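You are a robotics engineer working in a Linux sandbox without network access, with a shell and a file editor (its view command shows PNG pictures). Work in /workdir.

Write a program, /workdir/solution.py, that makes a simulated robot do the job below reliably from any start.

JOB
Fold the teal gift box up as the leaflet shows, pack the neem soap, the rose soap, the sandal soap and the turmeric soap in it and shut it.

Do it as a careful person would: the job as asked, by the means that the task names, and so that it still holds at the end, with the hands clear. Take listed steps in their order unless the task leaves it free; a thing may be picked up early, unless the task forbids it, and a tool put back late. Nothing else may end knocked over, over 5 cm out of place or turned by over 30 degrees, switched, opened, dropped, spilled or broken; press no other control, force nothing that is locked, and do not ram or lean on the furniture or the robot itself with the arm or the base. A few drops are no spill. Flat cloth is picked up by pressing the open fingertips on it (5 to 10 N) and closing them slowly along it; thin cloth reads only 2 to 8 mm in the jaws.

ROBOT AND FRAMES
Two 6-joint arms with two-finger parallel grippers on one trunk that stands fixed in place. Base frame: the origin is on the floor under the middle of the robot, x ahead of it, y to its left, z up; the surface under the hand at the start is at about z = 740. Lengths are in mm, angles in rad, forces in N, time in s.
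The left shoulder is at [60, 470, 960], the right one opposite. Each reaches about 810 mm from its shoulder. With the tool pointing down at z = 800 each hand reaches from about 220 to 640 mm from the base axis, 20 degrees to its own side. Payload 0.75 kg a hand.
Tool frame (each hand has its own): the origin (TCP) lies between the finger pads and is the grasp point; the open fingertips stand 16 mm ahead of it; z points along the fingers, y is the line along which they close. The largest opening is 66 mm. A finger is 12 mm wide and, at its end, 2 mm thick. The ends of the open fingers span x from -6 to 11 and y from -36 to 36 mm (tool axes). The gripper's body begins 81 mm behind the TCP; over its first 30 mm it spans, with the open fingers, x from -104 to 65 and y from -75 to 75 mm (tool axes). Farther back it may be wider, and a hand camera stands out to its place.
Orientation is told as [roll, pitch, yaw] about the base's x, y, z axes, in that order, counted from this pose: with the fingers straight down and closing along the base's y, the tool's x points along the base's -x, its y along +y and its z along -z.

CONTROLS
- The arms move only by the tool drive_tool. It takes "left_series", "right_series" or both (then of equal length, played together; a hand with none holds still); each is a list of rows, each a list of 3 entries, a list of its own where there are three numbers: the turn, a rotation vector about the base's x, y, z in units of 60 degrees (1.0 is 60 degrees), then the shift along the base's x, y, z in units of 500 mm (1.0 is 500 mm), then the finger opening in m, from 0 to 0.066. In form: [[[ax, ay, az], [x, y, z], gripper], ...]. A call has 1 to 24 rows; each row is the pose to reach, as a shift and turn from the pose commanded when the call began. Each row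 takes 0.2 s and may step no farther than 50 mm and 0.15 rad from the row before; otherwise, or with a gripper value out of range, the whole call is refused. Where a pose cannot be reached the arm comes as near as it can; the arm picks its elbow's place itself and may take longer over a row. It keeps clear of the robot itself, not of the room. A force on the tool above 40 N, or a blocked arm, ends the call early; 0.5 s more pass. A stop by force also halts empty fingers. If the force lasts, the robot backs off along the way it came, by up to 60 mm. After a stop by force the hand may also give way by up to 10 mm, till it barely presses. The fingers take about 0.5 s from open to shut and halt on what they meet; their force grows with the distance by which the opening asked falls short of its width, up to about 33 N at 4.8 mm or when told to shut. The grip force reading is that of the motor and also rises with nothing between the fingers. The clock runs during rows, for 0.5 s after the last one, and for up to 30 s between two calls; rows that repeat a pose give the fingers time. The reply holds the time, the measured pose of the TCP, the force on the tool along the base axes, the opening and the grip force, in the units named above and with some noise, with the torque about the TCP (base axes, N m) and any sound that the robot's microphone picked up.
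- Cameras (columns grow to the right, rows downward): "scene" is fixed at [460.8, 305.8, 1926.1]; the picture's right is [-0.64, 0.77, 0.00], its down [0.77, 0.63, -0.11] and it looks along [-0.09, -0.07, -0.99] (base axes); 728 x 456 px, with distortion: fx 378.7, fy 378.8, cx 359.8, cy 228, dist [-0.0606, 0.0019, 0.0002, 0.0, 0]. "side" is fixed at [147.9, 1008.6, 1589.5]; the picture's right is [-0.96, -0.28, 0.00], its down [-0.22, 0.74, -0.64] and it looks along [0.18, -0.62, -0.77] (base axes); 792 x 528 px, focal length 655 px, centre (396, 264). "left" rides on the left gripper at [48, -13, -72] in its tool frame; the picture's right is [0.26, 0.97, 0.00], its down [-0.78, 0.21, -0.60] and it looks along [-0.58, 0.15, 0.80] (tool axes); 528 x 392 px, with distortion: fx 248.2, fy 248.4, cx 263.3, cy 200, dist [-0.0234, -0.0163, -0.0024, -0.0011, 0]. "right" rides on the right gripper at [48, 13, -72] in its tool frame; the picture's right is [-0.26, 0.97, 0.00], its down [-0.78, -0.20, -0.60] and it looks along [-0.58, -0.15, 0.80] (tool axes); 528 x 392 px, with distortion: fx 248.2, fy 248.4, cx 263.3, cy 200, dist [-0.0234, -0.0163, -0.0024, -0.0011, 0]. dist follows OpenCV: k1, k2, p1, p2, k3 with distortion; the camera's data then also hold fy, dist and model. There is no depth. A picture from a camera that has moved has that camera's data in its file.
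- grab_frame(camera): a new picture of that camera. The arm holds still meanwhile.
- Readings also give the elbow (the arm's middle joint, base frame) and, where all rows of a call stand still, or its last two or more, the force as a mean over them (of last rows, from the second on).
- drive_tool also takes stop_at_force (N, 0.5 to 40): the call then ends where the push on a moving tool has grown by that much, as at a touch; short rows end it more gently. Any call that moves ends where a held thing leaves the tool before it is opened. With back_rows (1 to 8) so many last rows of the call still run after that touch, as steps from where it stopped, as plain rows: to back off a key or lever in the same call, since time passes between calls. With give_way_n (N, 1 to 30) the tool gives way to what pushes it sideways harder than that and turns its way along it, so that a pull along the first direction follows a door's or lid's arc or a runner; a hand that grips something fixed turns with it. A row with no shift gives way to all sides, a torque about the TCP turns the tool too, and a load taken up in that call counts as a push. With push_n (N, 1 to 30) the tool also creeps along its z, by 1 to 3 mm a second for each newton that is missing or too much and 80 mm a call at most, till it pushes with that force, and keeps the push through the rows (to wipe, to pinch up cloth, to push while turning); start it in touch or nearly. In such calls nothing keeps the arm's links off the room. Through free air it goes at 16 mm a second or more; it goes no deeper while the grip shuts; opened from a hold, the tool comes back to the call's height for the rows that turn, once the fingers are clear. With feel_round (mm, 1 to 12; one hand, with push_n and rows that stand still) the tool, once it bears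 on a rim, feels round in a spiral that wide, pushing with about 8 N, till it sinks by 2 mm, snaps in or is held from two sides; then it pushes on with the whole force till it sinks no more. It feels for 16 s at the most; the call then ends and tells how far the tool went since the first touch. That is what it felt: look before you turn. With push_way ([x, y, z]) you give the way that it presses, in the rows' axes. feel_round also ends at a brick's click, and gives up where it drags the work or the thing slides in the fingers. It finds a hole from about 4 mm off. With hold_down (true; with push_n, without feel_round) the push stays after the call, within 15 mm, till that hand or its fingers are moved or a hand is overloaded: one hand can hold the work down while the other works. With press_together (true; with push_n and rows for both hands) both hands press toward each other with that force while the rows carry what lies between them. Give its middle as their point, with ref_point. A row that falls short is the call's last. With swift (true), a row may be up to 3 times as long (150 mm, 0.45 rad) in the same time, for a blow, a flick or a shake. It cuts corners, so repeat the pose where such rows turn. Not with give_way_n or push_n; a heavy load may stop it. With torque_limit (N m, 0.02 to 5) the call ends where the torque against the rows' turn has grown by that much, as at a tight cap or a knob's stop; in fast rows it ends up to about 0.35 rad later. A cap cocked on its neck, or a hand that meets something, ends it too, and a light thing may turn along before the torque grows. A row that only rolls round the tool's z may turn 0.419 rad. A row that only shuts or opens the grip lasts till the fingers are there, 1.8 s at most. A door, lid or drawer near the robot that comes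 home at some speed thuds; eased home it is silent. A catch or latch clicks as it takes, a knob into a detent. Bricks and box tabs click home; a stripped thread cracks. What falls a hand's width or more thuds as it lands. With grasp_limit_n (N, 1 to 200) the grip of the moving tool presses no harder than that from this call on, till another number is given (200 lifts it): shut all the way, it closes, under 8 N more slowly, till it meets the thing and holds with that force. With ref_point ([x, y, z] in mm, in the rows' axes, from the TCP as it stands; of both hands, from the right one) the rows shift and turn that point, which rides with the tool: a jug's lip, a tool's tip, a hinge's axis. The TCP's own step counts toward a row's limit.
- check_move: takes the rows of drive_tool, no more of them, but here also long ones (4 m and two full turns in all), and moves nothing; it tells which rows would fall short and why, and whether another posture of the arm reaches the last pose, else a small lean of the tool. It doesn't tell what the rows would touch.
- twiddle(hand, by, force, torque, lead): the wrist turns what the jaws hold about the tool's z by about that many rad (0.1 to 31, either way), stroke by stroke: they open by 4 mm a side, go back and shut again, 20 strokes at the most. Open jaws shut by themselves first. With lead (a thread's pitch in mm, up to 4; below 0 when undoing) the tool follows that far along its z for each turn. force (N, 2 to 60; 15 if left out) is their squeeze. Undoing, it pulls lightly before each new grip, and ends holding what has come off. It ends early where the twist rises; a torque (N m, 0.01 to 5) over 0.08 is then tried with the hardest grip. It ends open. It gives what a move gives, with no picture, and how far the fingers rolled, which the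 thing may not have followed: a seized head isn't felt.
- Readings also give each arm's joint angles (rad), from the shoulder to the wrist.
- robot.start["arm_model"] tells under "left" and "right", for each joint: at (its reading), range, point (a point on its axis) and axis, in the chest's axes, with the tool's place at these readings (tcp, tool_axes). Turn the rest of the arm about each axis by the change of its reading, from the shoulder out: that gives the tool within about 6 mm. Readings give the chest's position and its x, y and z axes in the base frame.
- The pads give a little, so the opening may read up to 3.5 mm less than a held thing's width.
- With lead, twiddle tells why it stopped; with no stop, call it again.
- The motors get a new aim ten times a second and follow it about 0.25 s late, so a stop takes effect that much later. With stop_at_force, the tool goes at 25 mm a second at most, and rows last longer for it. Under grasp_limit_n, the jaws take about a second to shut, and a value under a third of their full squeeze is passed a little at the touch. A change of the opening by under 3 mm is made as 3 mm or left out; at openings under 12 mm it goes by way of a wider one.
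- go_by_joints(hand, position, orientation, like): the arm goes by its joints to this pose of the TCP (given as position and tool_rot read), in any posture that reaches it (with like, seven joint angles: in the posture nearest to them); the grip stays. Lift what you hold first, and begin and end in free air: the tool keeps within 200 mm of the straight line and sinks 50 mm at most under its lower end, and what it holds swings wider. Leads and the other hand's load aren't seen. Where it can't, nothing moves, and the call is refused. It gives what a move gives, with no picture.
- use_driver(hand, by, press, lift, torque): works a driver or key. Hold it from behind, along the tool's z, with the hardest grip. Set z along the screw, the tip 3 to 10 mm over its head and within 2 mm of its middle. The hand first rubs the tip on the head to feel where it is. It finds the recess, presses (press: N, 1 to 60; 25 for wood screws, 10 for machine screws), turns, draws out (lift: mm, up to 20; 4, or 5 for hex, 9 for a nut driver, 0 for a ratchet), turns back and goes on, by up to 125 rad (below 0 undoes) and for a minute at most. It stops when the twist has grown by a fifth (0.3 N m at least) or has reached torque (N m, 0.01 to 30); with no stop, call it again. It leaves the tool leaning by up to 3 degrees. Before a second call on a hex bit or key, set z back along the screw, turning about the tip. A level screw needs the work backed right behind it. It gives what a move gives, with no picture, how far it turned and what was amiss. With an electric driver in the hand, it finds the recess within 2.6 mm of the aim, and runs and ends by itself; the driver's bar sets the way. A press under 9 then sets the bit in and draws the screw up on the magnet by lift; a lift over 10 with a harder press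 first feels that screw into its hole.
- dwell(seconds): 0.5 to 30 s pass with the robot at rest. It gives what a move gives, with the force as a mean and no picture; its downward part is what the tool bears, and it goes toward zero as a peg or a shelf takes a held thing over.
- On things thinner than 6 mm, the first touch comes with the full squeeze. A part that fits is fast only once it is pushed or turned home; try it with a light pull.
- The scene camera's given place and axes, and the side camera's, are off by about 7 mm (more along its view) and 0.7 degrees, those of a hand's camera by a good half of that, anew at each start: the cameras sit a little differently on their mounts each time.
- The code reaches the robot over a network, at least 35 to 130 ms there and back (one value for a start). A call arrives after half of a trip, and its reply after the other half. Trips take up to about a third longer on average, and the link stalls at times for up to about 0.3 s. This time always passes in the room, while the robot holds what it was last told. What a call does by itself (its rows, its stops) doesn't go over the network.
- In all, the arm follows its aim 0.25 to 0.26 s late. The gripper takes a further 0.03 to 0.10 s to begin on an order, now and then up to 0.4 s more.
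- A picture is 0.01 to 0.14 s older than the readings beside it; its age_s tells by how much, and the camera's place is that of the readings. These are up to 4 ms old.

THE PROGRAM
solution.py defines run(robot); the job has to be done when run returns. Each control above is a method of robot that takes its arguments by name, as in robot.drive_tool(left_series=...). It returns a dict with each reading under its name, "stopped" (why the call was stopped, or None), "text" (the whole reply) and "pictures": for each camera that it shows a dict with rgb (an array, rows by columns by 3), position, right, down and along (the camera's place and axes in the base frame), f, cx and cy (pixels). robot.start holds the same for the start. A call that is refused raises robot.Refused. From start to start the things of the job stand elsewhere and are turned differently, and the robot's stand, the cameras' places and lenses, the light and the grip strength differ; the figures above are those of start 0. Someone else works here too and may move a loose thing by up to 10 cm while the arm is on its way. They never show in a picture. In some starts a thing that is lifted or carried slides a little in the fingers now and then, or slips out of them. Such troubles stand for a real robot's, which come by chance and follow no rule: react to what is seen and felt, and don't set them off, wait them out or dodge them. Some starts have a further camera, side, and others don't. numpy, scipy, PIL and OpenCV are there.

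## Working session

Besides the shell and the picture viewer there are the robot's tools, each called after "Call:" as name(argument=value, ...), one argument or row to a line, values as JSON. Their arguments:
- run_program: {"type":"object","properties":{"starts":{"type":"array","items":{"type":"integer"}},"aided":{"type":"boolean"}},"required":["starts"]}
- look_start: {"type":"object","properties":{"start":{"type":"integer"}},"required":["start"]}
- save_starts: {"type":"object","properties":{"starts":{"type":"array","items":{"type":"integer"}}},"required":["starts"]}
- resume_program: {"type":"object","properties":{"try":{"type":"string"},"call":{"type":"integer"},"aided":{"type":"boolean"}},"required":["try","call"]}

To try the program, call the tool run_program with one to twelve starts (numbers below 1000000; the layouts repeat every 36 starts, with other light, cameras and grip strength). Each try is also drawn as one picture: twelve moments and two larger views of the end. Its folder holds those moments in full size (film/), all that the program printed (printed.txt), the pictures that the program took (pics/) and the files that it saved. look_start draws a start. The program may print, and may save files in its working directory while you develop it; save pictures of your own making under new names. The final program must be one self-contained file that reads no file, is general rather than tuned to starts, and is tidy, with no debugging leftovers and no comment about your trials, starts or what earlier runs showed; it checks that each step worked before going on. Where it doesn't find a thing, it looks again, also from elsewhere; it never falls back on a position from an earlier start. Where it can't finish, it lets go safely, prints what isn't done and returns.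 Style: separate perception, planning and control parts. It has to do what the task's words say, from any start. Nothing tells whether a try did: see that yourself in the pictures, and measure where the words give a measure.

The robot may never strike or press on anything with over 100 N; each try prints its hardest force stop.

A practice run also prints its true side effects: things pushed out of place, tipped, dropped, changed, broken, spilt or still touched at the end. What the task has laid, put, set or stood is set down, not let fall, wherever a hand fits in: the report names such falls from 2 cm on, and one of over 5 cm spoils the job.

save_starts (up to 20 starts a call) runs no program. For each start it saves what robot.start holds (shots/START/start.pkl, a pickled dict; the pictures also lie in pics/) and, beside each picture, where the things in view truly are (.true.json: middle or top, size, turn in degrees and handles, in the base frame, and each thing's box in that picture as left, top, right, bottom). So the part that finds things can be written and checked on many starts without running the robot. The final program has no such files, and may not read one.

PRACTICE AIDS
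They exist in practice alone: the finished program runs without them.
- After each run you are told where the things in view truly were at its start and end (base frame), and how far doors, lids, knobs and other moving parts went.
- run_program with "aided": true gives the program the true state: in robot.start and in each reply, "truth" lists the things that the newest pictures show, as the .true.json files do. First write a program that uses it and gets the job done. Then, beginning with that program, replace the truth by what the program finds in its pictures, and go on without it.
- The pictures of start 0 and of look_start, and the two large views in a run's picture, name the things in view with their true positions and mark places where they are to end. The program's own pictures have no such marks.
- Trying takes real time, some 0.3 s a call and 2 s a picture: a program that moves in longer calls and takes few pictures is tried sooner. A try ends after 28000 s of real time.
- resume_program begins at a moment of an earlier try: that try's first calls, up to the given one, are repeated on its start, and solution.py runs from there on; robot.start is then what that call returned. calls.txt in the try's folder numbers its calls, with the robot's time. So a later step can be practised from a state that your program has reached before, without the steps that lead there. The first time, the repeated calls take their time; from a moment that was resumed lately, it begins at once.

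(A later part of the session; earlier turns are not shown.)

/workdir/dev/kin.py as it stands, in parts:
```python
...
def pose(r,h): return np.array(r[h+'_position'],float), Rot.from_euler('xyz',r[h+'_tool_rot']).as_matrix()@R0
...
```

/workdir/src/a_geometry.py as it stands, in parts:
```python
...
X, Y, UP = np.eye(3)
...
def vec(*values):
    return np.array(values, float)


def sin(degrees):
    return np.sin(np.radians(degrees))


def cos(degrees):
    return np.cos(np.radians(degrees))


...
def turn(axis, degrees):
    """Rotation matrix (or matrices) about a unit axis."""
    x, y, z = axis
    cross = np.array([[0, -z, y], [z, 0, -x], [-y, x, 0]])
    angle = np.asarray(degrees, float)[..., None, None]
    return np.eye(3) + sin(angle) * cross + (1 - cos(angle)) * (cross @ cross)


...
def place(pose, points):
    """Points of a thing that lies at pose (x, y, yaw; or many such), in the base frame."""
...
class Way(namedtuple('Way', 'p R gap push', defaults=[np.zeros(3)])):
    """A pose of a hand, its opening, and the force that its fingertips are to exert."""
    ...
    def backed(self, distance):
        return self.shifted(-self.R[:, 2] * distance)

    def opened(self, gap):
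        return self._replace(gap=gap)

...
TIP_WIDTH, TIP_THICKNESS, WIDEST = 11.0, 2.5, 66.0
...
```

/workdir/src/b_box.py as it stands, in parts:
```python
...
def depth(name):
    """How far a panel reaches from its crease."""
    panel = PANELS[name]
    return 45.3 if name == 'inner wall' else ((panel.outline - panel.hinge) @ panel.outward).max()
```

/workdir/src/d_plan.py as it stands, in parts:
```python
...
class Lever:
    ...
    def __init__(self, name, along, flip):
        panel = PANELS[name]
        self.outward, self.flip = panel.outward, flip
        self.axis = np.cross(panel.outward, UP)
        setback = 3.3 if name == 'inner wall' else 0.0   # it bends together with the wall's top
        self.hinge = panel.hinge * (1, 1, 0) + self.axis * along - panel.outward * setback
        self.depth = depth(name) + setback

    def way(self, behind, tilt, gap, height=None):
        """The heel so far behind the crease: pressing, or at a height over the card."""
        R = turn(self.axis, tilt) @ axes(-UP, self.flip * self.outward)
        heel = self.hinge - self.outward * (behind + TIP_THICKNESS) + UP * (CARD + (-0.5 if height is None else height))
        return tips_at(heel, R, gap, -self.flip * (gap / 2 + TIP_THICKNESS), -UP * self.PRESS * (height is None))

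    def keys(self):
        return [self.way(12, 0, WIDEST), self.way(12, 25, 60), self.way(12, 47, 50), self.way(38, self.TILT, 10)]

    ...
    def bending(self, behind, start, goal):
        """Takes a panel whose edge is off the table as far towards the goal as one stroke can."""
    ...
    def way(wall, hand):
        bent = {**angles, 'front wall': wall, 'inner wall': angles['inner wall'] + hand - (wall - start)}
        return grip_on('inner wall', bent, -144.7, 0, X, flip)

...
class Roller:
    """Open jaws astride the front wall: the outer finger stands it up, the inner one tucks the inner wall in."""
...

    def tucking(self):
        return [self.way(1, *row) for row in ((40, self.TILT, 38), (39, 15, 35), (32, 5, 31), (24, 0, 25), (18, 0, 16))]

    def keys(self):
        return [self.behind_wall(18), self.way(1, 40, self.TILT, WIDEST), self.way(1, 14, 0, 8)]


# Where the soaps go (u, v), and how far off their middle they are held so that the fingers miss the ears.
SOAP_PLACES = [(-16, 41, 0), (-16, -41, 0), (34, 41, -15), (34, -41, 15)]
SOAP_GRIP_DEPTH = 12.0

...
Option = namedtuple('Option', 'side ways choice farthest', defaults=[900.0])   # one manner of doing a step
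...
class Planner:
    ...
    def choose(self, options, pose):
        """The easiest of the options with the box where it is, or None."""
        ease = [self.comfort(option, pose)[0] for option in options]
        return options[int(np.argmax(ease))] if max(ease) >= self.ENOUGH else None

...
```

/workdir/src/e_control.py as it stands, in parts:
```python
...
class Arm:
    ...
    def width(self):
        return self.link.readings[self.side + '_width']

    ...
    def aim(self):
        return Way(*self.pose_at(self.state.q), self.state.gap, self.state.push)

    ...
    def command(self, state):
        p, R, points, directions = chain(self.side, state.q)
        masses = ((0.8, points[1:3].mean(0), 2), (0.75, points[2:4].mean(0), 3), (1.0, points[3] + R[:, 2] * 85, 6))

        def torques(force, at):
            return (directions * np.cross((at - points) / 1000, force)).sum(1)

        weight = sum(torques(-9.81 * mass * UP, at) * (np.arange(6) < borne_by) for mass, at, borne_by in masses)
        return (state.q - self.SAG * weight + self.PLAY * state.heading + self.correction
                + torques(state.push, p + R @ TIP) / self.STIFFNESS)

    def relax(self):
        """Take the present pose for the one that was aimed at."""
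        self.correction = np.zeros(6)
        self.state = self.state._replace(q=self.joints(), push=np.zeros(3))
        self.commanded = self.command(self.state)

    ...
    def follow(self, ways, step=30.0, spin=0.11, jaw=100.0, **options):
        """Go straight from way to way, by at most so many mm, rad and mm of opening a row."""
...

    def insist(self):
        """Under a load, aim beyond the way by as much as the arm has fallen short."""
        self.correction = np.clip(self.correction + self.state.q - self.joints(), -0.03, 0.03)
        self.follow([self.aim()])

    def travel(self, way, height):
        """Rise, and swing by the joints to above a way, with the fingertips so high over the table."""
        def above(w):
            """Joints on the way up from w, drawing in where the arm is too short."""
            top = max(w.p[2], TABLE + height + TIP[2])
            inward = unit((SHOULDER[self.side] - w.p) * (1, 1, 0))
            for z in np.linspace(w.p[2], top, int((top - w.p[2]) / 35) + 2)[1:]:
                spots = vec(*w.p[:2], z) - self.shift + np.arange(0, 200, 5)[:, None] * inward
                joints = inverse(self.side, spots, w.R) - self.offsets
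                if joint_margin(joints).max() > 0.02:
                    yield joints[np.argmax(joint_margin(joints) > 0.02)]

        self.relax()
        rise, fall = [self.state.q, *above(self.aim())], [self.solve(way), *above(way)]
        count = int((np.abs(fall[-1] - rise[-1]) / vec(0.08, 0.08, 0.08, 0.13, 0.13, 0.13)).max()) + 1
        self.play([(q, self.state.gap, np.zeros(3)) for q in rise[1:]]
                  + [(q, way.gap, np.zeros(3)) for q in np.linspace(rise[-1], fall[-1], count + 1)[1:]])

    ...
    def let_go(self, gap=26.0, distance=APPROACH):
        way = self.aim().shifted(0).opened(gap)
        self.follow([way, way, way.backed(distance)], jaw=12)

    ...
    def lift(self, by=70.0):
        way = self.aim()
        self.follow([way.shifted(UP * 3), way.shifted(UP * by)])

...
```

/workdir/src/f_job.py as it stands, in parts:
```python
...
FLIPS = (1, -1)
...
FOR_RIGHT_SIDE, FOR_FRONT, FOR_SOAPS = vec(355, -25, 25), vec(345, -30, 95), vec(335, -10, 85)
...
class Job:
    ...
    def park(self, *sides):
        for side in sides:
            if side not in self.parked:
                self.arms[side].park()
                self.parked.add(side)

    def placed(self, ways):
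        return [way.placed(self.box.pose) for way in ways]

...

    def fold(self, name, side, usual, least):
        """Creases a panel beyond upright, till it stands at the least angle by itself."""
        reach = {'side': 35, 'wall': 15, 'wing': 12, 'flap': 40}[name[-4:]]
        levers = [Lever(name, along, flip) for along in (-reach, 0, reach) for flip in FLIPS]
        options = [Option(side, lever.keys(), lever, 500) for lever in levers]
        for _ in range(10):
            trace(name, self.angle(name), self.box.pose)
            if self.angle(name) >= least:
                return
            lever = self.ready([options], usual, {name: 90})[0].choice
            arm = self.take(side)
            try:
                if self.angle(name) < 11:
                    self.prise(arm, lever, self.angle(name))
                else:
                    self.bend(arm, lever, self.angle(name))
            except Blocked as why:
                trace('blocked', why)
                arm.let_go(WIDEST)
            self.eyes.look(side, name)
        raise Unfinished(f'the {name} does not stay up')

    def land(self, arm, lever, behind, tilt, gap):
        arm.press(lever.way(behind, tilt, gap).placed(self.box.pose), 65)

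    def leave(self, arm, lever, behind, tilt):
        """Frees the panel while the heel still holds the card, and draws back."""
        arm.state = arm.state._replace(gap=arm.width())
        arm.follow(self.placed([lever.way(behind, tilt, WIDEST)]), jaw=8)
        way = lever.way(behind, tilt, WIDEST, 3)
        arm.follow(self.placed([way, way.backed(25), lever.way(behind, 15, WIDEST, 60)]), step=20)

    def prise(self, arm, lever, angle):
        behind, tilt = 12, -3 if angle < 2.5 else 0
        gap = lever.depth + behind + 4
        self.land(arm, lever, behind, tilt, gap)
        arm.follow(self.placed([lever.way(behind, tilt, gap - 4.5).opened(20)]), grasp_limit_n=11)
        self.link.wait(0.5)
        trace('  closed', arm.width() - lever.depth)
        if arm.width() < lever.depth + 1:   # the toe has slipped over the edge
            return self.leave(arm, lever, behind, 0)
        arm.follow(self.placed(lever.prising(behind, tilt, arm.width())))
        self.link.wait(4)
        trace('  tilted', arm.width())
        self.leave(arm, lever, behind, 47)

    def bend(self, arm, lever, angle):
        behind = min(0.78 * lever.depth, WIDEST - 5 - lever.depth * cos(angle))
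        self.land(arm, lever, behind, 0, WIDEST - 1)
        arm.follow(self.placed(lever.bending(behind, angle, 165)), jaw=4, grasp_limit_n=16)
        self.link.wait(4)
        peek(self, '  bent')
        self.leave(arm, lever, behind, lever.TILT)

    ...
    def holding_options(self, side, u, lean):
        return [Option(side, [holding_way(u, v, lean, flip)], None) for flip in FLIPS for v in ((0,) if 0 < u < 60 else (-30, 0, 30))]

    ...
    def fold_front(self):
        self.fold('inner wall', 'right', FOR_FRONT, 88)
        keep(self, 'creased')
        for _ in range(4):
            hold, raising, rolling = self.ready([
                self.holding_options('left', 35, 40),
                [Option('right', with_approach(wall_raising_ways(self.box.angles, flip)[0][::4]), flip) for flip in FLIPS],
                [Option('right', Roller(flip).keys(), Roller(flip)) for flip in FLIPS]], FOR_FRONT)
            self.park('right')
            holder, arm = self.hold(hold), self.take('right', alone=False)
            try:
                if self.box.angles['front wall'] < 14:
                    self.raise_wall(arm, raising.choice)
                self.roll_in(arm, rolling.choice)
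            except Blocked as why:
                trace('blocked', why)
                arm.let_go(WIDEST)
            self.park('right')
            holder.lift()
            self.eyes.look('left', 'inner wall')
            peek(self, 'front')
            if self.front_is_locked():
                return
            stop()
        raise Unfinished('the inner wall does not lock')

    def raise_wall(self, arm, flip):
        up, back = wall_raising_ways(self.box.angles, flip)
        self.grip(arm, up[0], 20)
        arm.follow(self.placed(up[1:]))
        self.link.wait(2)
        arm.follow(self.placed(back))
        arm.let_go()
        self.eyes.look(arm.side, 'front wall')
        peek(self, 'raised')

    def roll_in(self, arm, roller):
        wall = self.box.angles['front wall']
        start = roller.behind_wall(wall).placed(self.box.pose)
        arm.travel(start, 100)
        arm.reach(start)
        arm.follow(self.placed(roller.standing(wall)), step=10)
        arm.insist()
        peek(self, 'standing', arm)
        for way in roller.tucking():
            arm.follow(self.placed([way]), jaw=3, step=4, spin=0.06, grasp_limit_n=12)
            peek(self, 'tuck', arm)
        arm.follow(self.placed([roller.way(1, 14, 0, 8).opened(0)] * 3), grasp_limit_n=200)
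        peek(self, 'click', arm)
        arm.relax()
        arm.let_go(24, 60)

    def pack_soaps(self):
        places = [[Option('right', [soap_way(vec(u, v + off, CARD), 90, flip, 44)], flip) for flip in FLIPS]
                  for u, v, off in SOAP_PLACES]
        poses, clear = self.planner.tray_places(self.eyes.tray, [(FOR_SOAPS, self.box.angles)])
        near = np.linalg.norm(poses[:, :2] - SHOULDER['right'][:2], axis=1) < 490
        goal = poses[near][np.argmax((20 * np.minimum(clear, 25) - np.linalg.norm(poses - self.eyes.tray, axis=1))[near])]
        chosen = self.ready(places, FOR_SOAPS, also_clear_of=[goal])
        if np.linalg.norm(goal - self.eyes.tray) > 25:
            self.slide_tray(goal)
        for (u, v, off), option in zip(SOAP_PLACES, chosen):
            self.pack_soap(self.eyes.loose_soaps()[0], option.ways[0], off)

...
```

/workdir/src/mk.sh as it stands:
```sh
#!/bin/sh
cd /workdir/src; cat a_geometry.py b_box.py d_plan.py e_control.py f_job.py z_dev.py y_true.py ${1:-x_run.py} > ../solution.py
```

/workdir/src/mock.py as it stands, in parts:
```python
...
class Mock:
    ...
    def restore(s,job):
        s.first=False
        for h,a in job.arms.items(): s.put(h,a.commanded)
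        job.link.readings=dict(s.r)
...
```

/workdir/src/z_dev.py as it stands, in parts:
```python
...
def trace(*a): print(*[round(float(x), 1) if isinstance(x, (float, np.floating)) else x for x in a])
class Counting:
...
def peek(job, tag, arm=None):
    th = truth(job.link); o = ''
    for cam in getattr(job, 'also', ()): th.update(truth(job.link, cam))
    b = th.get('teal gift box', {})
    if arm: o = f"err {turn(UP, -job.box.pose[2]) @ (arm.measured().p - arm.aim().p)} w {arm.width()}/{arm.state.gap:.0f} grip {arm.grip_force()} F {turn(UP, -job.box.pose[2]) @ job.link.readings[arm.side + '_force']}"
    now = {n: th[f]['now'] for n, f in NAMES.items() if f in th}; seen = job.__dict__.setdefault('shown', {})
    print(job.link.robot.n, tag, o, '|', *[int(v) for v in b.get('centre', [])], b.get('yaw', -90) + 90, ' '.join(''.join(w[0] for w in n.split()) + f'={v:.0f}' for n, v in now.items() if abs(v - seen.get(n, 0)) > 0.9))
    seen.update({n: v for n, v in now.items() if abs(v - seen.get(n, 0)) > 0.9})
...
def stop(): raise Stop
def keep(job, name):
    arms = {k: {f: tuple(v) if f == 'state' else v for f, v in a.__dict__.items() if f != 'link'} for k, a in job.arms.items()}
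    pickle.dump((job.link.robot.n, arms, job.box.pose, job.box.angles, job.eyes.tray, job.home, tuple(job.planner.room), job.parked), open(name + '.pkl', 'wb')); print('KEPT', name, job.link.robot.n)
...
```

View /tmp/v.png

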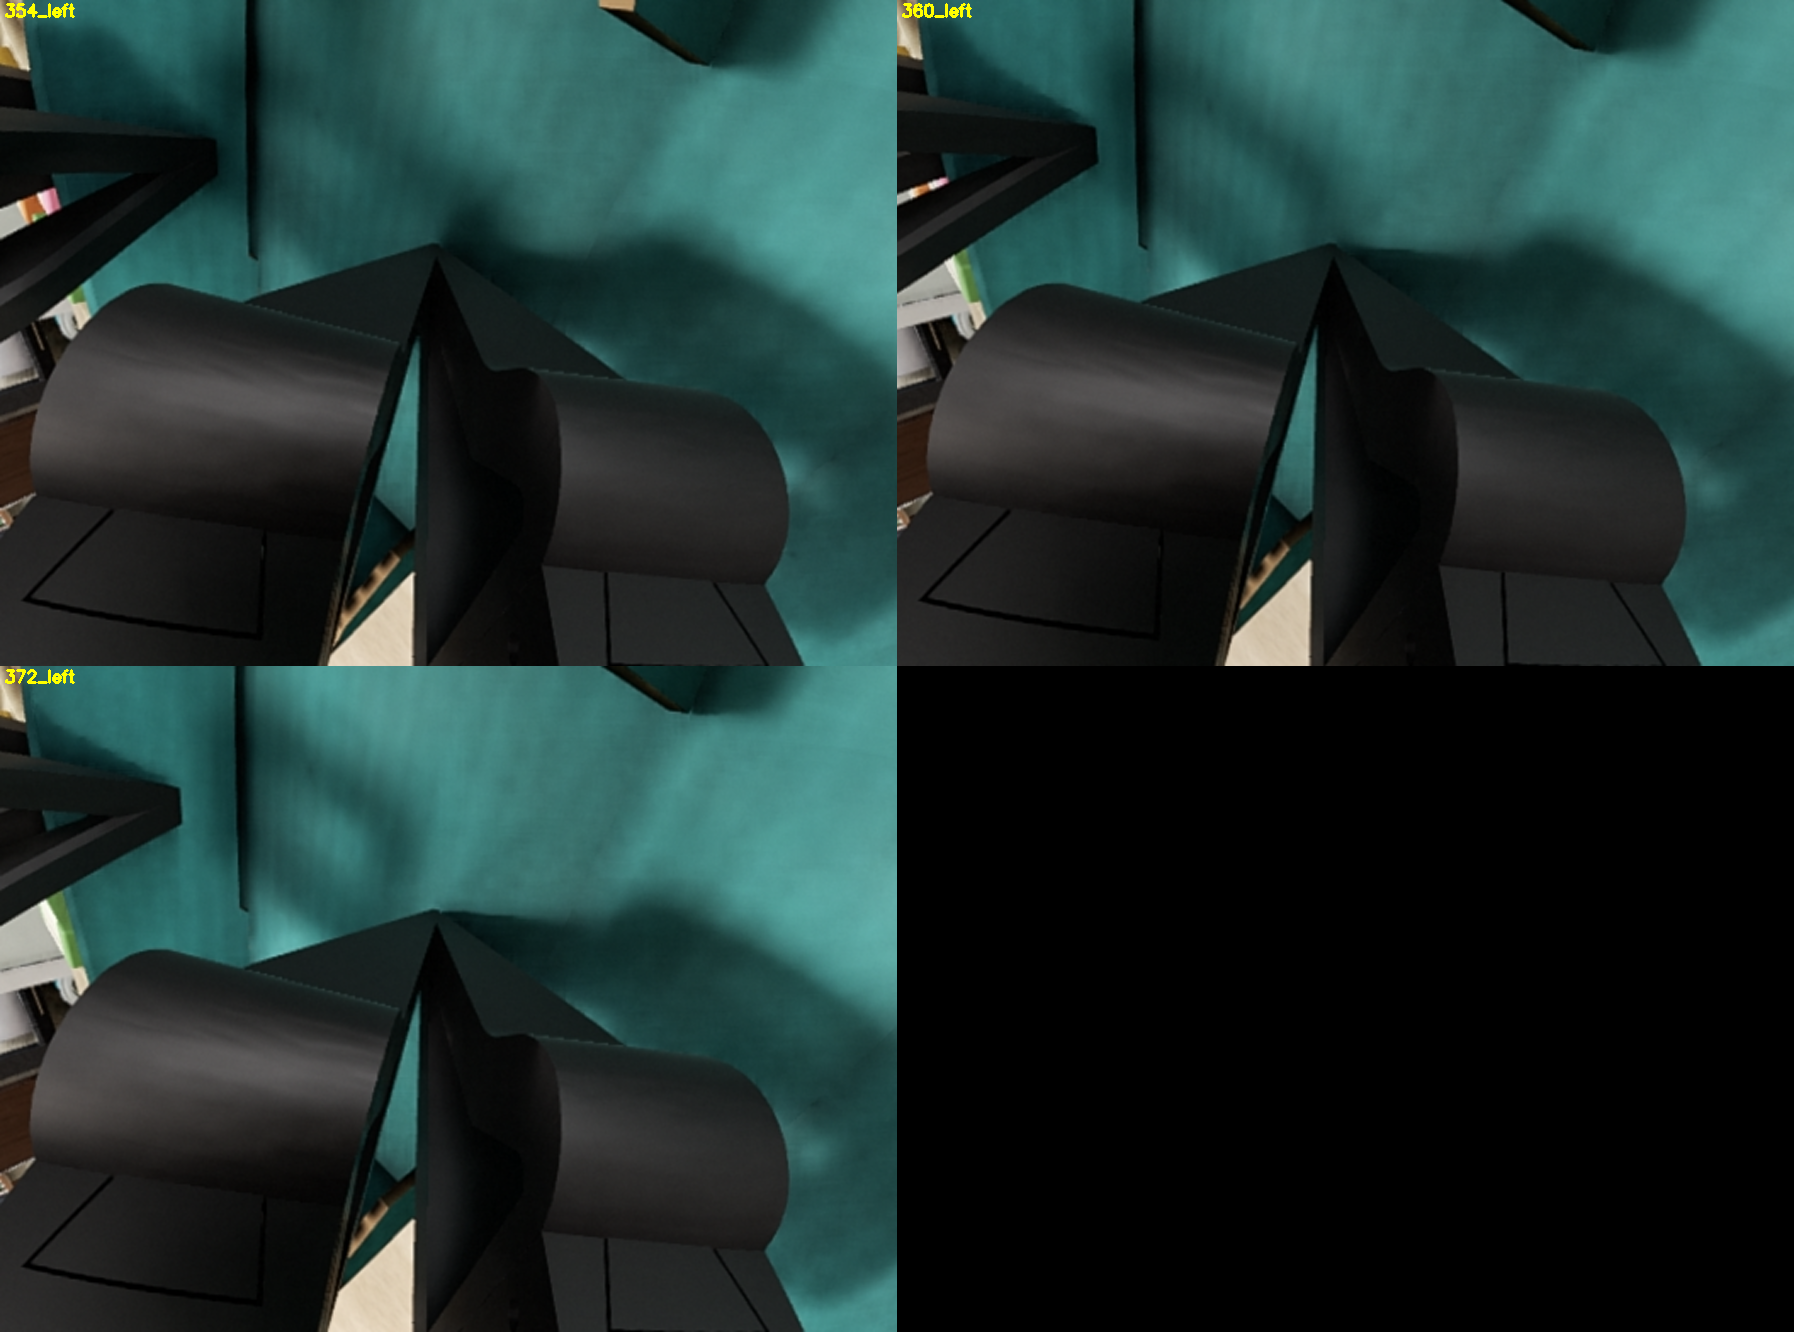

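```bash
cd /workdir
cd src && python3 - <<'E'
s=open('d_plan.py').read()
s=s.replace("""        setback = 3.3 if name == 'inner wall' else 0.0   # it bends together with the wall's top
        self.hinge = panel.hinge * (1, 1, 0) + self.axis * along - panel.outward * setback
        self.depth = depth(name) + setback
""","""        self.hinge, self.depth = panel.hinge * (1, 1, 0) + self.axis * along, depth(name)
        # Of two creases side by side, the first to give takes all the bend: the heel pins the strip between them.
        self.pins = name == 'inner wall'
        self.close = 0.7 if self.pins else 12.0
""")
s=s.replace("return [self.way(12, 0, WIDEST), self.way(12, 25, 60), self.way(12, 47, 50), self.way(38, self.TILT, 10)]",
 "return [self.way(self.close, tilt, gap) for tilt, gap in ((0, WIDEST), (25, 60), (47, 50))] + [self.way(38, self.TILT, 10)]")
open('d_plan.py','w').write(s)
s=open('f_job.py').read()
s=s.replace("behind, tilt = 12, -3 if angle < 2.5 else 0","behind, tilt = lever.close, -3 if angle < 2.5 else 0")
s=s.replace("if arm.width() < lever.depth + 1:","if arm.width() < lever.depth + behind - 11:")
s=s.replace("        self.land(arm, lever, behind, 0, WIDEST - 1)\n","        if lever.pins and angle < 45:\n            behind = lever.close\n        self.land(arm, lever, behind, 0, WIDEST - 1)\n")
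s=s.replace("        trace('  tilted', arm.width())\n","        peek(self, '  tilted', arm)\n")
open('f_job.py','w').write(s)
E
sed -n 194,206p ../runs/042_start9/calls.txt
cat > x_run.py <<'E'
def run(robot):
    job = Job(Counting(robot))
    restore(job, '042_start9/ears')
    job.fold('inner wall', 'right', FOR_FRONT, 88); keep(job, 'creased'); peek(job, 'end')
E
sh mk.sh && python3 mock.py 9 2>&1 | tail -3
```

```text
194 399.0 s drive_tool
195 405.4 s drive_tool
196 407.9 s drive_tool
197 412.4 s drive_tool
198 413.4 s drive_tool
199 414.2 s drive_tool
200 416.1 s drive_tool
201 419.3 s drive_tool
202 421.1 s drive_tool
203 421.2 s grab_frame
204 425.2 s drive_tool
205 426.1 s drive_tool
206 426.9 s drive_tool
KEPT creased 243
244 end  | 0 
mock ok 9 40 calls 103 s
```

Call:
resume_program(
  try="042_start9",
  call=194,
  aided=true,
)

```text
start 9: the program ran to its end; ended at 530 s after 67 calls; force stops 0; side effects: soap dish was pushed out of place; picture: runs/045_start9/film.png
truly, at the start (base frame, mm): teal gift box middle [342.0, 49.0, 741.0], turned -95.0 degrees; neem soap middle [480.0, -239.0, 754.0], turned -100.0 degrees; teal gift box inside top [344.0, 49.0, 743.0], turned -95.0 degrees; rose soap middle [399.0, -220.0, 754.0], turned -105.0 degrees; sandal soap middle [457.0, -340.0, 754.0], turned -107.0 degrees; turmeric soap middle [375.0, -321.0, 754.0], turned -101.0 degrees; teal gift box back wall middle [433.0, 41.0, 741.0], turned to 0.0 degrees (shut 90.0, open 0.0); guest soap tray middle [428.0, -280.0, 747.0], turned 167.0 degrees; teal gift box right side middle [331.0, -76.0, 741.0], turned to 0.0 degrees (shut 90.0, open 0.0); teal gift box front wall middle [252.0, 56.0, 741.0], turned to -0.0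 degrees (shut 90.0, open 0.0); teal gift box right back ear middle [421.0, -84.0, 741.0], turned to 0.0 degrees (shut 90.0, open 0.0); teal gift box wall top middle [224.0, 59.0, 741.0], turned to -0.0 degrees (shut 90.0, open 0.0); teal gift box right front ear middle [239.0, -68.0, 741.0], turned to -0.0 degrees (shut 90.0, open 0.0); teal gift box left side middle [353.0, 174.0, 741.0], turned to -0.0 degrees (shut 90.0, open 0.0); teal gift box inner wall middle [198.0, 61.0, 741.0], turned to 0.0 degrees (shut 90.0, open 0.0); teal gift box lid middle [518.0, 34.0, 741.0], turned to 0.0 degrees (shut 90.0, open 0.0)
truly, at the end (base frame, mm): teal gift box middle [317.0, -34.0, 742.0], turned 15.0 degrees; neem soap middle [519.0, -335.0, 754.0], turned -101.0 degrees; teal gift box inside top [316.0, -32.0, 743.0], turned 15.0 degrees; rose soap middle [437.0, -316.0, 754.0], turned -106.0 degrees; sandal soap middle [495.0, -437.0, 754.0], turned -108.0 degrees; turmeric soap middle [413.0, -417.0, 754.0], turned -102.0 degrees; teal gift box inner wall middle [348.0, -150.0, 765.0], turned to 91.1 degrees (shut 90.0, open 0.0); teal gift box wall top middle [347.0, -148.0, 742.0], turned to 1.5 degrees (shut 90.0, open 0.0); teal gift box front wall middle [340.0, -121.0, 741.0], turned to 0.0 degrees (shut 90.0, open 0.0); teal gift box left front ear middle [264.0, -116.0, 766.0], turned to 85.2 degrees (shut 90.0, open 0.0); teal gift box right front ear middle [406.0, -78.0, 768.0], turned to 84.2 degrees (shut 90.0, open 0.0); teal gift box left side middle [218.0, -60.0, 766.0], turned to 89.4 degrees (shut 90.0, open 0.0); teal gift box right side middle [416.0, -7.0, 766.0], turned to 85.7 degrees (shut 90.0, open 0.0); teal gift box left back ear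 middle [227.0, 10.0, 766.0], turned to 84.2 degrees (shut 90.0, open 0.0); teal gift box right back ear middle [373.0, 49.0, 767.0], turned to 85.6 degrees (shut 90.0, open 0.0); teal gift box back wall middle [293.0, 54.0, 742.0], turned to -0.0 degrees (shut 90.0, open 0.0)
truly, parts that move: teal gift box back wall turns from 90 (shut) to 0 (open) degrees: 0 at the start, -0.5 to 0.4 on the way, -0 at the end; teal gift box right side turns from 90 (shut) to 0 (open) degrees: 0 at the start, 0 to 88.2 on the way, 85.7 at the end; teal gift box front wall turns from 90 (shut) to 0 (open) degrees: -0 at the start, -3.8 to 0.5 on the way, 0 at the end; teal gift box right back ear turns from 90 (shut) to 0 (open) degrees: 0 at the start, -14.4 to 150.8 on the way, 85.6 at the end; teal gift box wall top turns from 90 (shut) to 0 (open) degrees: -0 at the start, -1.2 to 11 on the way, 1.5 at the end; teal gift box right front ear turns from 90 (shut) to 0 (open) degrees: -0 at the start, -14.2 to 148 on the way, 84.2 at the end; teal gift box left side turns from 90 (shut) to 0 (open) degrees: -0 at the start, -0 to 89.4 on the way, 89.4 at the end; teal gift box inner wall turns from 90 (shut) to 0 (open) degrees: 0 at the start, 0 to 154.8 on the way, 91.1 at the end
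inner wall 0.0 [394.   2. 118.]
carried left [320. -60. 100.] [331. -60. 103.]
  closed 1.1
215   tilted err [-1. -4. -1.] w 42.9/20 grip 9.1 F [-14.   8.  22.] | 331 -59 742 103.0 wt=4 iw=46 ls=89 lfe=86 lbe=84 rs=86 rfe=84 rbe=86
inner wall 20.5 [319. -44. 104.]
225   bent  | 320 -44 742 104.0 iw=63
inner wall 33.5 [319. -42. 105.]
235   bent  | 320 -44 742 105.0 wt=5 iw=76
inner wall 41.9 [318. -42. 105.]
246   bent  | 319 -45 742 104.0 wt=10 iw=123
inner wall 71.0 [317. -40. 105.]
257   bent  | 317 -42 742 105.0 wt=11 iw=155
inner wall 92.6 [317. -34. 105.]
KEPT creased 260
261 end  | 317 -34 742 105.0 wt=2 iw=91
```

```bash
cd /workdir/src && python3 - <<'E'
s=open('d_plan.py').read()
old=s[s.index("    def tucking(self):"):s.index("    def keys(self):\n        return [self.behind_wall")]
new='''    def tucking(self):
        """The inner fingertip goes round the inner wall's crease."""
        ways = []
        for angle in range(-15, 76, 15):
            inward, height = 37 * cos(angle) + 2, 56 - 37 * sin(angle)
            rise = max(0, height - 40)
            ways.append(self.way(0, height - rise, np.degrees(np.arctan2(rise, inward)), np.hypot(rise, inward)))
        return ways

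'''
s=s.replace(old,new); open('d_plan.py','w').write(s)
s=open('f_job.py').read()
s=s.replace("        if lever.pins and angle < 45:\n            behind = lever.close\n","")
s=s.replace("""        way = lever.way(behind, tilt, WIDEST, 3)
        arm.follow(self.placed([way, way.backed(25), lever.way(behind, 15, WIDEST, 60)]), step=20)
""","""        arm.follow(self.placed([lever.way(behind, tilt, WIDEST, 3), lever.way(behind, tilt, WIDEST, 25),
                                lever.way(behind, 15, WIDEST, 60)]), step=20)
""")
old=s[s.index("        arm.insist()\n"):s.index("    def pack_soaps(self):")]
new='''        self.also = ['left']
        peek(self, 'standing', arm)
        for way in roller.tucking():
            arm.follow(self.placed([way]), jaw=3, step=4, spin=0.06, grasp_limit_n=200)
            peek(self, 'tuck', arm)
        arm.follow(self.placed([roller.way(-1, 14, 0, 9).opened(0)] * 3), step=4)
        peek(self, 'click', arm)
        for tilt in (-8, -16, 0):
            arm.follow(self.placed([roller.way(-1, 14, tilt, 9).opened(0)]), spin=0.05)
            peek(self, 'rock', arm)
        arm.relax()
        arm.let_go(24, 60)

'''
s=s.replace(old,new); open('f_job.py','w').write(s)
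s=open('e_control.py').read()
old=s[s.index("    def insist(self):"):s.index("    def travel(self, way, height):")]
s=s.replace(old,'').replace(" + self.correction\n","\n").replace("        self.correction = np.zeros(6)\n","")
open('e_control.py','w').write(s)
E
cat > x_run.py <<'E'
def run(robot):
    job = Job(Counting(robot))
    restore(job, '045_start9/creased')
    try: job.fold_front(); keep(job, 'front')
    except Stop: pass
E
sed -i "/keep(self, 'creased')/d" f_job.py; sed -i "s/        peek(self, 'raised')/        peek(self, 'raised'); keep(self, 'raised')/" f_job.py
sh mk.sh && python3 mock.py 9 2>&1 | tail -3
```

```text
325 front  | 0 
KEPT front 325
mock ok 9 37 calls 68 s
```

Call:
resume_program(
  try="045_start9",
  call=260,
  aided=true,
)

```text
start 9: the program crashed; ended at 606 s after 59 calls; force stops 2, the hardest at 40 N; side effects: soap dish was pushed out of place; picture: runs/046_start9/film.png
truly, at the start (base frame, mm): teal gift box middle [342.0, 49.0, 741.0], turned -95.0 degrees; neem soap middle [480.0, -239.0, 754.0], turned -100.0 degrees; teal gift box inside top [344.0, 49.0, 743.0], turned -95.0 degrees; rose soap middle [399.0, -220.0, 754.0], turned -105.0 degrees; sandal soap middle [457.0, -340.0, 754.0], turned -107.0 degrees; turmeric soap middle [375.0, -321.0, 754.0], turned -101.0 degrees; teal gift box back wall middle [433.0, 41.0, 741.0], turned to 0.0 degrees (shut 90.0, open 0.0); guest soap tray middle [428.0, -280.0, 747.0], turned 167.0 degrees; teal gift box right side middle [331.0, -76.0, 741.0], turned to 0.0 degrees (shut 90.0, open 0.0); teal gift box front wall middle [252.0, 56.0, 741.0], turned to -0.0 degrees (shut 90.0, open 0.0); teal gift box right back ear middle [421.0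, -84.0, 741.0], turned to 0.0 degrees (shut 90.0, open 0.0); teal gift box wall top middle [224.0, 59.0, 741.0], turned to -0.0 degrees (shut 90.0, open 0.0); teal gift box right front ear middle [239.0, -68.0, 741.0], turned to -0.0 degrees (shut 90.0, open 0.0); teal gift box left side middle [353.0, 174.0, 741.0], turned to -0.0 degrees (shut 90.0, open 0.0); teal gift box inner wall middle [198.0, 61.0, 741.0], turned to 0.0 degrees (shut 90.0, open 0.0); teal gift box lid middle [518.0, 34.0, 741.0], turned to 0.0 degrees (shut 90.0, open 0.0)
truly, at the end (base frame, mm): teal gift box middle [340.0, -30.0, 742.0], turned 1.0 degrees; neem soap middle [519.0, -335.0, 754.0], turned -101.0 degrees; teal gift box inside top [340.0, -28.0, 743.0], turned 1.0 degrees; rose soap middle [437.0, -316.0, 754.0], turned -106.0 degrees; sandal soap middle [495.0, -437.0, 754.0], turned -108.0 degrees; turmeric soap middle [413.0, -417.0, 754.0], turned -102.0 degrees; teal gift box inner wall middle [341.0, -104.0, 790.0], turned to 91.9 degrees (shut 90.0, open 0.0); teal gift box wall top middle [341.0, -127.0, 783.0], turned to 26.2 degrees (shut 90.0, open 0.0); teal gift box front wall middle [341.0, -112.0, 761.0], turned to 52.3 degrees (shut 90.0, open 0.0); teal gift box back wall middle [338.0, 61.0, 742.0], turned to -0.0 degrees (shut 90.0, open 0.0); teal gift box right back ear middle [414.0, 36.0, 766.0], turned to 85.6 degrees (shut 90.0, open 0.0); teal gift box right front ear middle [414.0, -94.0, 766.0], turned to 85.9 degrees (shut 90.0, open 0.0); teal gift box left back ear middle [263.0, 35.0, 766.0], turned to 84.2 degrees (shut 90.0, open 0.0); teal gift box left front ear middle [268.0, -97.0, 766.0], turned to 86.0 degrees (shut 90.0, open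 0.0); teal gift box right side middle [442.0, -28.0, 766.0], turned to 88.1 degrees (shut 90.0, open 0.0); teal gift box left side middle [237.0, -32.0, 766.0], turned to 88.2 degrees (shut 90.0, open 0.0)
truly, parts that move: teal gift box back wall turns from 90 (shut) to 0 (open) degrees: 0 at the start, -0.4 to 0.4 on the way, -0 at the end; teal gift box right side turns from 90 (shut) to 0 (open) degrees: 0 at the start, 0 to 88.1 on the way, 88.1 at the end; teal gift box front wall turns from 90 (shut) to 0 (open) degrees: -0 at the start, -0.3 to 90.7 on the way, 52.3 at the end; teal gift box right back ear turns from 90 (shut) to 0 (open) degrees: 0 at the start, 0 to 86 on the way, 85.6 at the end; teal gift box wall top turns from 90 (shut) to 0 (open) degrees: -0 at the start, -1.2 to 58.4 on the way, 26.2 at the end; teal gift box right front ear turns from 90 (shut) to 0 (open) degrees: -0 at the start, -0 to 90.3 on the way, 85.9 at the end; teal gift box left side turns from 90 (shut) to 0 (open) degrees: -0 at the start, -0 to 89.4 on the way, 88.2 at the end; teal gift box inner wall turns from 90 (shut) to 0 (open) degrees: 0 at the start, 0 to 154.8 on the way, 91.9 at the end
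w=89
298 tuck err [-2. -2. -1.] w 38.8/38 grip 1.7 F [-18.  11.   3.] | 339 -29 741 91.0 fw=90 wt=2 iw=104
301 tuck err [-2. -2.  1.] w 34.2/34 grip 3.1 F [-18.  11.   4.] | 339 -29 741 91.0 iw=115
304 tuck err [-1. -4.  4.] w 28.9/28 grip 7.2 F [-2. -1. 13.] | 339 -29 741 91.0 wt=4 iw=126 ls=88 lfe=91
307 tuck err [-1. -5.  7.] w 22.0/21 grip 9.9 F [ 3. -4. 16.] | 339 -29 741 91.0 wt=16 iw=128
310 tuck err [ 1. -5. 10.] w 15.2/12 grip 19.2 F [ 4. -5. 12.] | 339 -29 741 91.0 wt=30 iw=127 lfe=90 rs=87
313 click err [ 1. -5. 14.] w 12.2/0 grip 32.9 F [-4.  2. 25.] | 339 -29 741 91.0 wt=42
316 rock err [-1. -5. 13.] w 9.1/0 grip 29.6 F [-28.  17.  20.] | 339 -29 741 91.0 wt=56 iw=123 rs=88
  !! 317 stopped in row 3 (right hand): the force on the tool passed its limit at 40 N (the reading []
blocked stopped in row 3 (right hand): the force on the tool passed its limit at 40 N (the readings are from after the stop); the commanded pose is now the measured one
  !! 319 stopped in row 4 (right hand): the force on the tool passed its limit at 40 N (the reading []
Traceback (most recent call last):
  File "solution.py", line 1091, in run
    try: job.fold_front(); keep(job, 'front')
         ~~~~~~~~~~~~~~^^
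  File "solution.py", line 926, in fold_front
    self.park('right')
    ~~~~~~~~~^^^^^^^^^
  File "solution.py", line 726, in park
    self.arms[side].park()
    ~~~~~~~~~~~~~~~~~~~~^^
  File "solution.py", line 691, in park
    self.travel(Way(vec(250, s * 480, 1010), FINGERS_DOWN, self.state.gap), 200)
    ~~~~~~~~~~~^^^^^^^^^^^^^^^^^^^^^^^^^^^^^^^^^^^^^^^^^^^^^^^^^^^^^^^^^^^^^^^^^
  File "solution.py", line 669, in travel
    self.play([(q, self.state.gap, np.zeros(3)) for q in rise[1:]]
    ~~~~~~~~~^^^^^^^^^^^^^^^^^^^^^^^^^^^^^^^^^^^^^^^^^^^^^^^^^^^^^
  File "solution.py", line 610, in play
    raise Blocked(reply['stopped'] or 'out of reach')
<run_path>.Blocked: stopped in row 4 (right hand): the force on the tool passed its limit at 40 N (the readings are from after the stop) (hand on the other arm); the commanded pose is now the measured one
```

```bash
cd /workdir/src && head -9 ../runs/046_start9/printed.txt | cut -c1-200; python3 - <<'E'
s=open('f_job.py').read()
old=s[s.index("        self.also = ['left']\n"):s.index("    def pack_soaps(self):")]
new='''        arm.follow(self.placed(roller.tucking()), jaw=3, step=4, spin=0.06, grasp_limit_n=200)
        peek(self, 'tucked', arm)
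        arm.relax()
        here = arm.aim()
        arm.follow([here.opened(0)] * 3)
        peek(self, 'pinched', arm)
        self.arms['left'].lift(); self.park('left')
        peek(self, 'alone', arm)
        arm.relax()
        here, axis, pivot = arm.aim(), turn(UP, self.box.pose[2]) @ Y, place(self.box.pose, vec(-68, 0, 50))
        for tilt in (0, 6, 12, 18, 24, 12, 0):
            R = turn(axis, tilt)
            across = R @ turn(UP, self.box.pose[2]) @ X * (36 * sin(tilt) / cos(tilt) / 2)
            arm.follow([Way(pivot + R @ (here.p - pivot) + across, R @ here.R, 0, -10 * UP)], spin=0.05)
            peek(self, f'rock {tilt}', arm)
        arm.relax()
        arm.let_go(24, 60)
        peek(self, 'free', arm); stop()

'''
s=s.replace(old,new); open('f_job.py','w').write(s)
E
cat > x_run.py <<'E'
def run(robot):
    job = Job(Counting(robot))
    restore(job, '046_start9/raised')
    roller = job.planner.choose([Option('right', Roller(flip).keys(), Roller(flip)) for flip in FLIPS], job.box.pose).choice
    try: job.roll_in(job.arms['right'], roller)
    except Stop: pass
E
sh mk.sh && python3 mock.py 9 2>&1 | tail -3; python3 -c "
import numpy as np
exec(open('a_geometry.py').read())
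print(turn(Y,10)@-UP)"
```

```text
inner wall 92.6 [317. -34. 105.]
carried right [340. -30.  90.] [337. -28.  91.]
283 raised  | 338 -29 741 91.0 fw=20 iw=91 ls=89 lfe=86 lbe=84 rs=85 rfe=84 rbe=86
KEPT raised 283
289 standing err [-3. -2. -6.] w 66.1/66 grip 0.1 F [  8. -13.  -8.] | 339 -29 741 91.0 fw=90 lfe=90 rfe=90
292 tuck err [-1. -3. -4.] w 46.4/46 grip 1.1 F [-9.  9.  2.] | 339 -29 741 91.0 
295 tuck err [-2. -2. -1.] w 43.7/42 grip 0.9 F [-14.  10.   3.] | 339 -29 741 91.0 fw=89
298 tuck err [-2. -2. -1.] w 38.8/38 grip 1.7 F [-18.  11.   3.] | 339 -29 741 91.0 fw=90 wt=2 iw=104
301 tuck err [-2. -2.  1.] w 34.2/34 grip 3.1 F [-18.  11.   4.] | 339 -29 741 91.0 iw=115
309 rock 0 err [-4.  3. -8.] w 0.0/0 grip 0.0 F [-0. -1. -0.] | 0 
311 free err [ 1. -1.  4.] w 24.0/24 grip 0.0 F [-0. -1. -0.] | 0 
mock ok 9 17 calls 31 s
[-0.17364818  0.         -0.98480775]
```

Call:
resume_program(
  try="046_start9",
  call=283,
  aided=true,
)

```text
start 9: the program ran to its end; ended at 612 s after 28 calls; force stops 0; side effects: soap dish was pushed out of place; gift box front is still touched; gift box inner is still touched; picture: runs/047_start9/film.png
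truly, at the start (base frame, mm): teal gift box middle [342.0, 49.0, 741.0], turned -95.0 degrees; neem soap middle [480.0, -239.0, 754.0], turned -100.0 degrees; teal gift box inside top [344.0, 49.0, 743.0], turned -95.0 degrees; rose soap middle [399.0, -220.0, 754.0], turned -105.0 degrees; sandal soap middle [457.0, -340.0, 754.0], turned -107.0 degrees; turmeric soap middle [375.0, -321.0, 754.0], turned -101.0 degrees; teal gift box back wall middle [433.0, 41.0, 741.0], turned to 0.0 degrees (shut 90.0, open 0.0); guest soap tray middle [428.0, -280.0, 747.0], turned 167.0 degrees; teal gift box right side middle [331.0, -76.0, 741.0], turned to 0.0 degrees (shut 90.0, open 0.0); teal gift box front wall middle [252.0, 56.0, 741.0], turned to -0.0 degrees (shut 90.0, open 0.0); teal gift box right back ear middle [421.0, -84.0, 741.0], turned to 0.0 degrees (shut 90.0, open 0.0); teal gift box wall top middle [224.0, 59.0, 741.0], turned to -0.0 degrees (shut 90.0, open 0.0); teal gift box right front ear middle [239.0, -68.0, 741.0], turned to -0.0 degrees (shut 90.0, open 0.0); teal gift box left side middle [353.0, 174.0, 741.0], turned to -0.0 degrees (shut 90.0, open 0.0); teal gift box inner wall middle [198.0, 61.0, 741.0], turned to 0.0 degrees (shut 90.0, open 0.0); teal gift box lid middle [518.0, 34.0, 741.0], turned to 0.0 degrees (shut 90.0, open 0.0)
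truly, at the end (base frame, mm): teal gift box middle [333.0, -44.0, 772.0], turned 0.0 degrees; neem soap middle [519.0, -335.0, 754.0], turned -101.0 degrees; teal gift box inside top [333.0, -42.0, 773.0], turned 0.0 degrees; rose soap middle [437.0, -316.0, 754.0], turned -106.0 degrees; sandal soap middle [495.0, -437.0, 754.0], turned -108.0 degrees; turmeric soap middle [413.0, -417.0, 754.0], turned -102.0 degrees; teal gift box wall top middle [333.0, -104.0, 831.0], turned to 38.0 degrees (shut 90.0, open 0.0); teal gift box inner wall middle [333.0, -89.0, 813.0], turned to 107.0 degrees (shut 90.0, open 0.0); teal gift box front wall middle [333.0, -108.0, 805.0], turned to 87.2 degrees (shut 90.0, open 0.0); teal gift box right front ear middle [407.0, -103.0, 805.0], turned to 89.3 degrees (shut 90.0, open 0.0); teal gift box left front ear middle [260.0, -104.0, 805.0], turned to 89.4 degrees (shut 90.0, open 0.0); teal gift box right side middle [435.0, -40.0, 796.0], turned to 87.9 degrees (shut 90.0, open 0.0); teal gift box left side middle [231.0, -41.0, 796.0], turned to 88.3 degrees (shut 90.0, open 0.0); teal gift box right back ear middle [408.0, 25.0, 788.0], turned to 85.6 degrees (shut 90.0, open 0.0); teal gift box left back ear middle [257.0, 24.0, 788.0], turned to 84.2 degrees (shut 90.0, open 0.0); teal gift box back wall middle [333.0, 46.0, 761.0], turned to 0.9 degrees (shut 90.0, open 0.0)
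truly, parts that move: teal gift box back wall turns from 90 (shut) to 0 (open) degrees: 0 at the start, -0.5 to 0.9 on the way, 0.9 at the end; teal gift box right side turns from 90 (shut) to 0 (open) degrees: 0 at the start, 0 to 87.9 on the way, 87.9 at the end; teal gift box front wall turns from 90 (shut) to 0 (open) degrees: -0 at the start, -0 to 90.6 on the way, 87.2 at the end; teal gift box right back ear turns from 90 (shut) to 0 (open) degrees: 0 at the start, 0 to 85.6 on the way, 85.6 at the end; teal gift box wall top turns from 90 (shut) to 0 (open) degrees: -0 at the start, -0 to 59.1 on the way, 38 at the end; teal gift box right front ear turns from 90 (shut) to 0 (open) degrees: -0 at the start, -0 to 90.1 on the way, 89.3 at the end; teal gift box left side turns from 90 (shut) to 0 (open) degrees: -0 at the start, -0 to 89.4 on the way, 88.3 at the end; teal gift box inner wall turns from 90 (shut) to 0 (open) degrees: 0 at the start, 0 to 127.5 on the way, 107 at the end
290 tucked err [ 2. -4. 11.] w 17.9/12 grip 23.0 F [ 6. -5. 14.] | 339 -29 741 91.0 fw=90 wt=23 iw=128 ls=88 lfe=90 lbe=84 rs=86 rfe=90 rbe=86
292 pinched err [-2.  0.  0.] w 14.1/0 grip 30.5 F [-1. -1. 15.] | 339 -29 741 91.0 wt=32
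295 alone err [-1. -2. -1.] w 8.4/0 grip 32.8 F [-2.  1.  7.] | 341 -25 742 91.0 wt=52 iw=124 rs=88
297 rock 0 err [ 1. -0. -0.] w 8.0/0 grip 33.0 F [-1.  1. 15.] | 341 -24 742 91.0 wt=56 iw=123
299 rock 6 err [ 0. -0. -0.] w 8.4/0 grip 33.2 F [-21.  12.  24.] | 341 -24 741 91.0 wt=59 iw=121
301 rock 12 err [ 1. -0.  0.] w 9.9/0 grip 32.9 F [-22.  13.  23.] | 341 -23 741 91.0 
303 rock 18 err [ 2. -1.  1.] w 11.8/0 grip 32.9 F [-22.  12.  23.] | 342 -21 741 91.0 
305 rock 24 err [ 2. -1.  2.] w 14.1/0 grip 33.4 F [-23.  12.  23.] | 342 -20 741 91.0 
307 rock 12 err [ 4. -1. -1.] w 9.9/0 grip 32.8 F [ 17. -13.  13.] | 342 -20 741 91.0 
309 rock 0 err [ 4. -1. -3.] w 8.0/0 grip 33.1 F [ 16. -12.  10.] | 342 -21 743 91.0 
311 free err [-11.   9. -20.] w 24.3/24 grip 1.2 F [ 4. -4. -8.] | 333 -44 772 90.0 fw=87 wt=38 iw=107
```

```bash
cd /workdir
cd src && python3 - <<'E'
s=open('d_plan.py').read()
s=s.replace("""        self.hinge, self.depth = panel.hinge * (1, 1, 0) + self.axis * along, depth(name)
        # Of two creases side by side, the first to give takes all the bend: the heel pins the strip between them.
        self.pins = name == 'inner wall'
        self.close = 0.7 if self.pins else 12.0
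""","""        setback = 6.5 if name == 'inner wall' else 0.0   # it bends at the far side of the wall's top
        self.hinge = panel.hinge * (1, 1, 0) + self.axis * along - panel.outward * setback
        self.depth = depth(name) + setback
        self.close = 9.0 if setback else 12.0
""")
old=s[s.index("    def tucking(self):"):s.index("    def keys(self):\n        return [self.behind_wall")]
new='''    def astride(self, inward, height, tilt):
        """The inner fingertip at a place, and the outer finger on the upright front wall."""
        gap = (inward + 1) / cos(tilt) if tilt > 0 else (inward + 1) * cos(tilt) - (48.7 - height) * sin(tilt)
        return self.way(inward - gap * cos(tilt), height - gap * sin(tilt), tilt, gap)

    def tucking(self):
        """The inner fingertip goes round the inner wall's crease."""
        ways = []
        for angle in (-35, -15, 0, 15, 30, 45, 58, 68):
            inward, height = 7.5 + 39 * cos(angle), 48.5 - 39 * sin(angle)
            ways.append(self.astride(inward, height, max(-10, np.degrees(np.arctan2(height - 40, inward)))))
        return ways

'''
s=s.replace(old,new); open('d_plan.py','w').write(s)
s=open('f_job.py').read()
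s=s.replace("def fold(self, name, side, usual, least):","def fold(self, name, side, usual, least, beyond=160):")
s=s.replace("self.bend(arm, lever, self.angle(name))","self.bend(arm, lever, self.angle(name), beyond)")
s=s.replace("def bend(self, arm, lever, angle):","def bend(self, arm, lever, angle, goal):").replace("lever.bending(behind, angle, 165)","lever.bending(behind, angle, goal)")
s=s.replace("self.fold('inner wall', 'right', FOR_FRONT, 88)","self.fold('inner wall', 'right', FOR_FRONT, 55, 115)")
s=s.replace("self.holding_options('left', 35, 40)","self.holding_options('left', 48, 45)")
old=s[s.index("        arm.follow(self.placed(roller.tucking()), jaw=3"):s.index("    def pack_soaps(self):")]
new='''        self.also = ['left']
        peek(self, 'standing', arm)
        ways = self.placed(roller.tucking())
        for part in (ways[:2], ways[2:4], ways[4:6], ways[6:]):
            arm.follow(part, jaw=3, step=4, spin=0.06, grasp_limit_n=200)
            peek(self, 'tuck', arm)
        keep(self, 'tucked')
        arm.follow(self.placed([roller.astride(10, 11, -10).opened(0)] * 3))
        peek(self, 'pinched', arm)
        for tilt in (-5, 0, 5):
            arm.follow(self.placed([roller.astride(9, 13, tilt).opened(0)]), spin=0.04)
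            peek(self, f'rock {tilt}', arm)
        arm.relax()
        arm.let_go(30, 60)
        peek(self, 'free', arm); stop()

'''
s=s.replace(old,new); open('f_job.py','w').write(s)
E
cat > x_run.py <<'E'
def run(robot):
    job = Job(Counting(robot))
    restore(job, '042_start9/ears')
    try: job.fold_front()
    except Stop: pass
E
sh mk.sh && python3 mock.py 9 2>&1 | tail -22 | cut -c1-100
```

```text
carried right [330. -70. 100.] [330. -70. 100.]
  closed 3.2
211   tilted err [  2.  12. -15.] w 20.0/20 grip 0.0 F [-0. -1. -0.] | 0 
inner wall 23.8 [330. -70. 100.]
220   bent  | 0 
inner wall 43.8 [330. -70. 100.]
229   bent  | 0 
inner wall 74.8 [330. -70. 100.]
245 raised  | 0 
KEPT raised 245
251 standing err [-2.  0.  0.] w 66.0/66 grip 0.0 F [-0. -1. -0.] | 0 
254 tuck err [ 3. -4.  4.] w 49.9297814220441/50 grip 0.0 F [-0. -1. -0.] | 0 
257 tuck err [ 3. -4.  5.] w 46.505403034144486/47 grip 0.0 F [-0. -1. -0.] | 0 
260 tuck err [-2. -2.  2.] w 40.35252526340784/40 grip 0.0 F [-0. -1. -0.] | 0 
263 tuck err [-2. -2.  2.] w 29.072446841232143/29 grip 0.0 F [-0. -1. -0.] | 0 
KEPT tucked 263
266 pinched err [ 2. -7. 16.] w 0.0/0 grip 0.0 F [-0. -1. -0.] | 0 
269 rock -5 err [ 2. -6. 15.] w 0.0/0 grip 0.0 F [-0. -1. -0.] | 0 
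272 rock 0 err [ 2. -6. 15.] w 0.0/0 grip 0.0 F [-0. -1. -0.] | 0 
275 rock 5 err [ 2. -6. 15.] w 0.0/0 grip 0.0 F [-0. -1. -0.] | 0 
278 free err [ 1. -2.  4.] w 30.0/30 grip 0.0 F [-0. -1. -0.] | 0 
mock ok 9 55 calls 117 s
```

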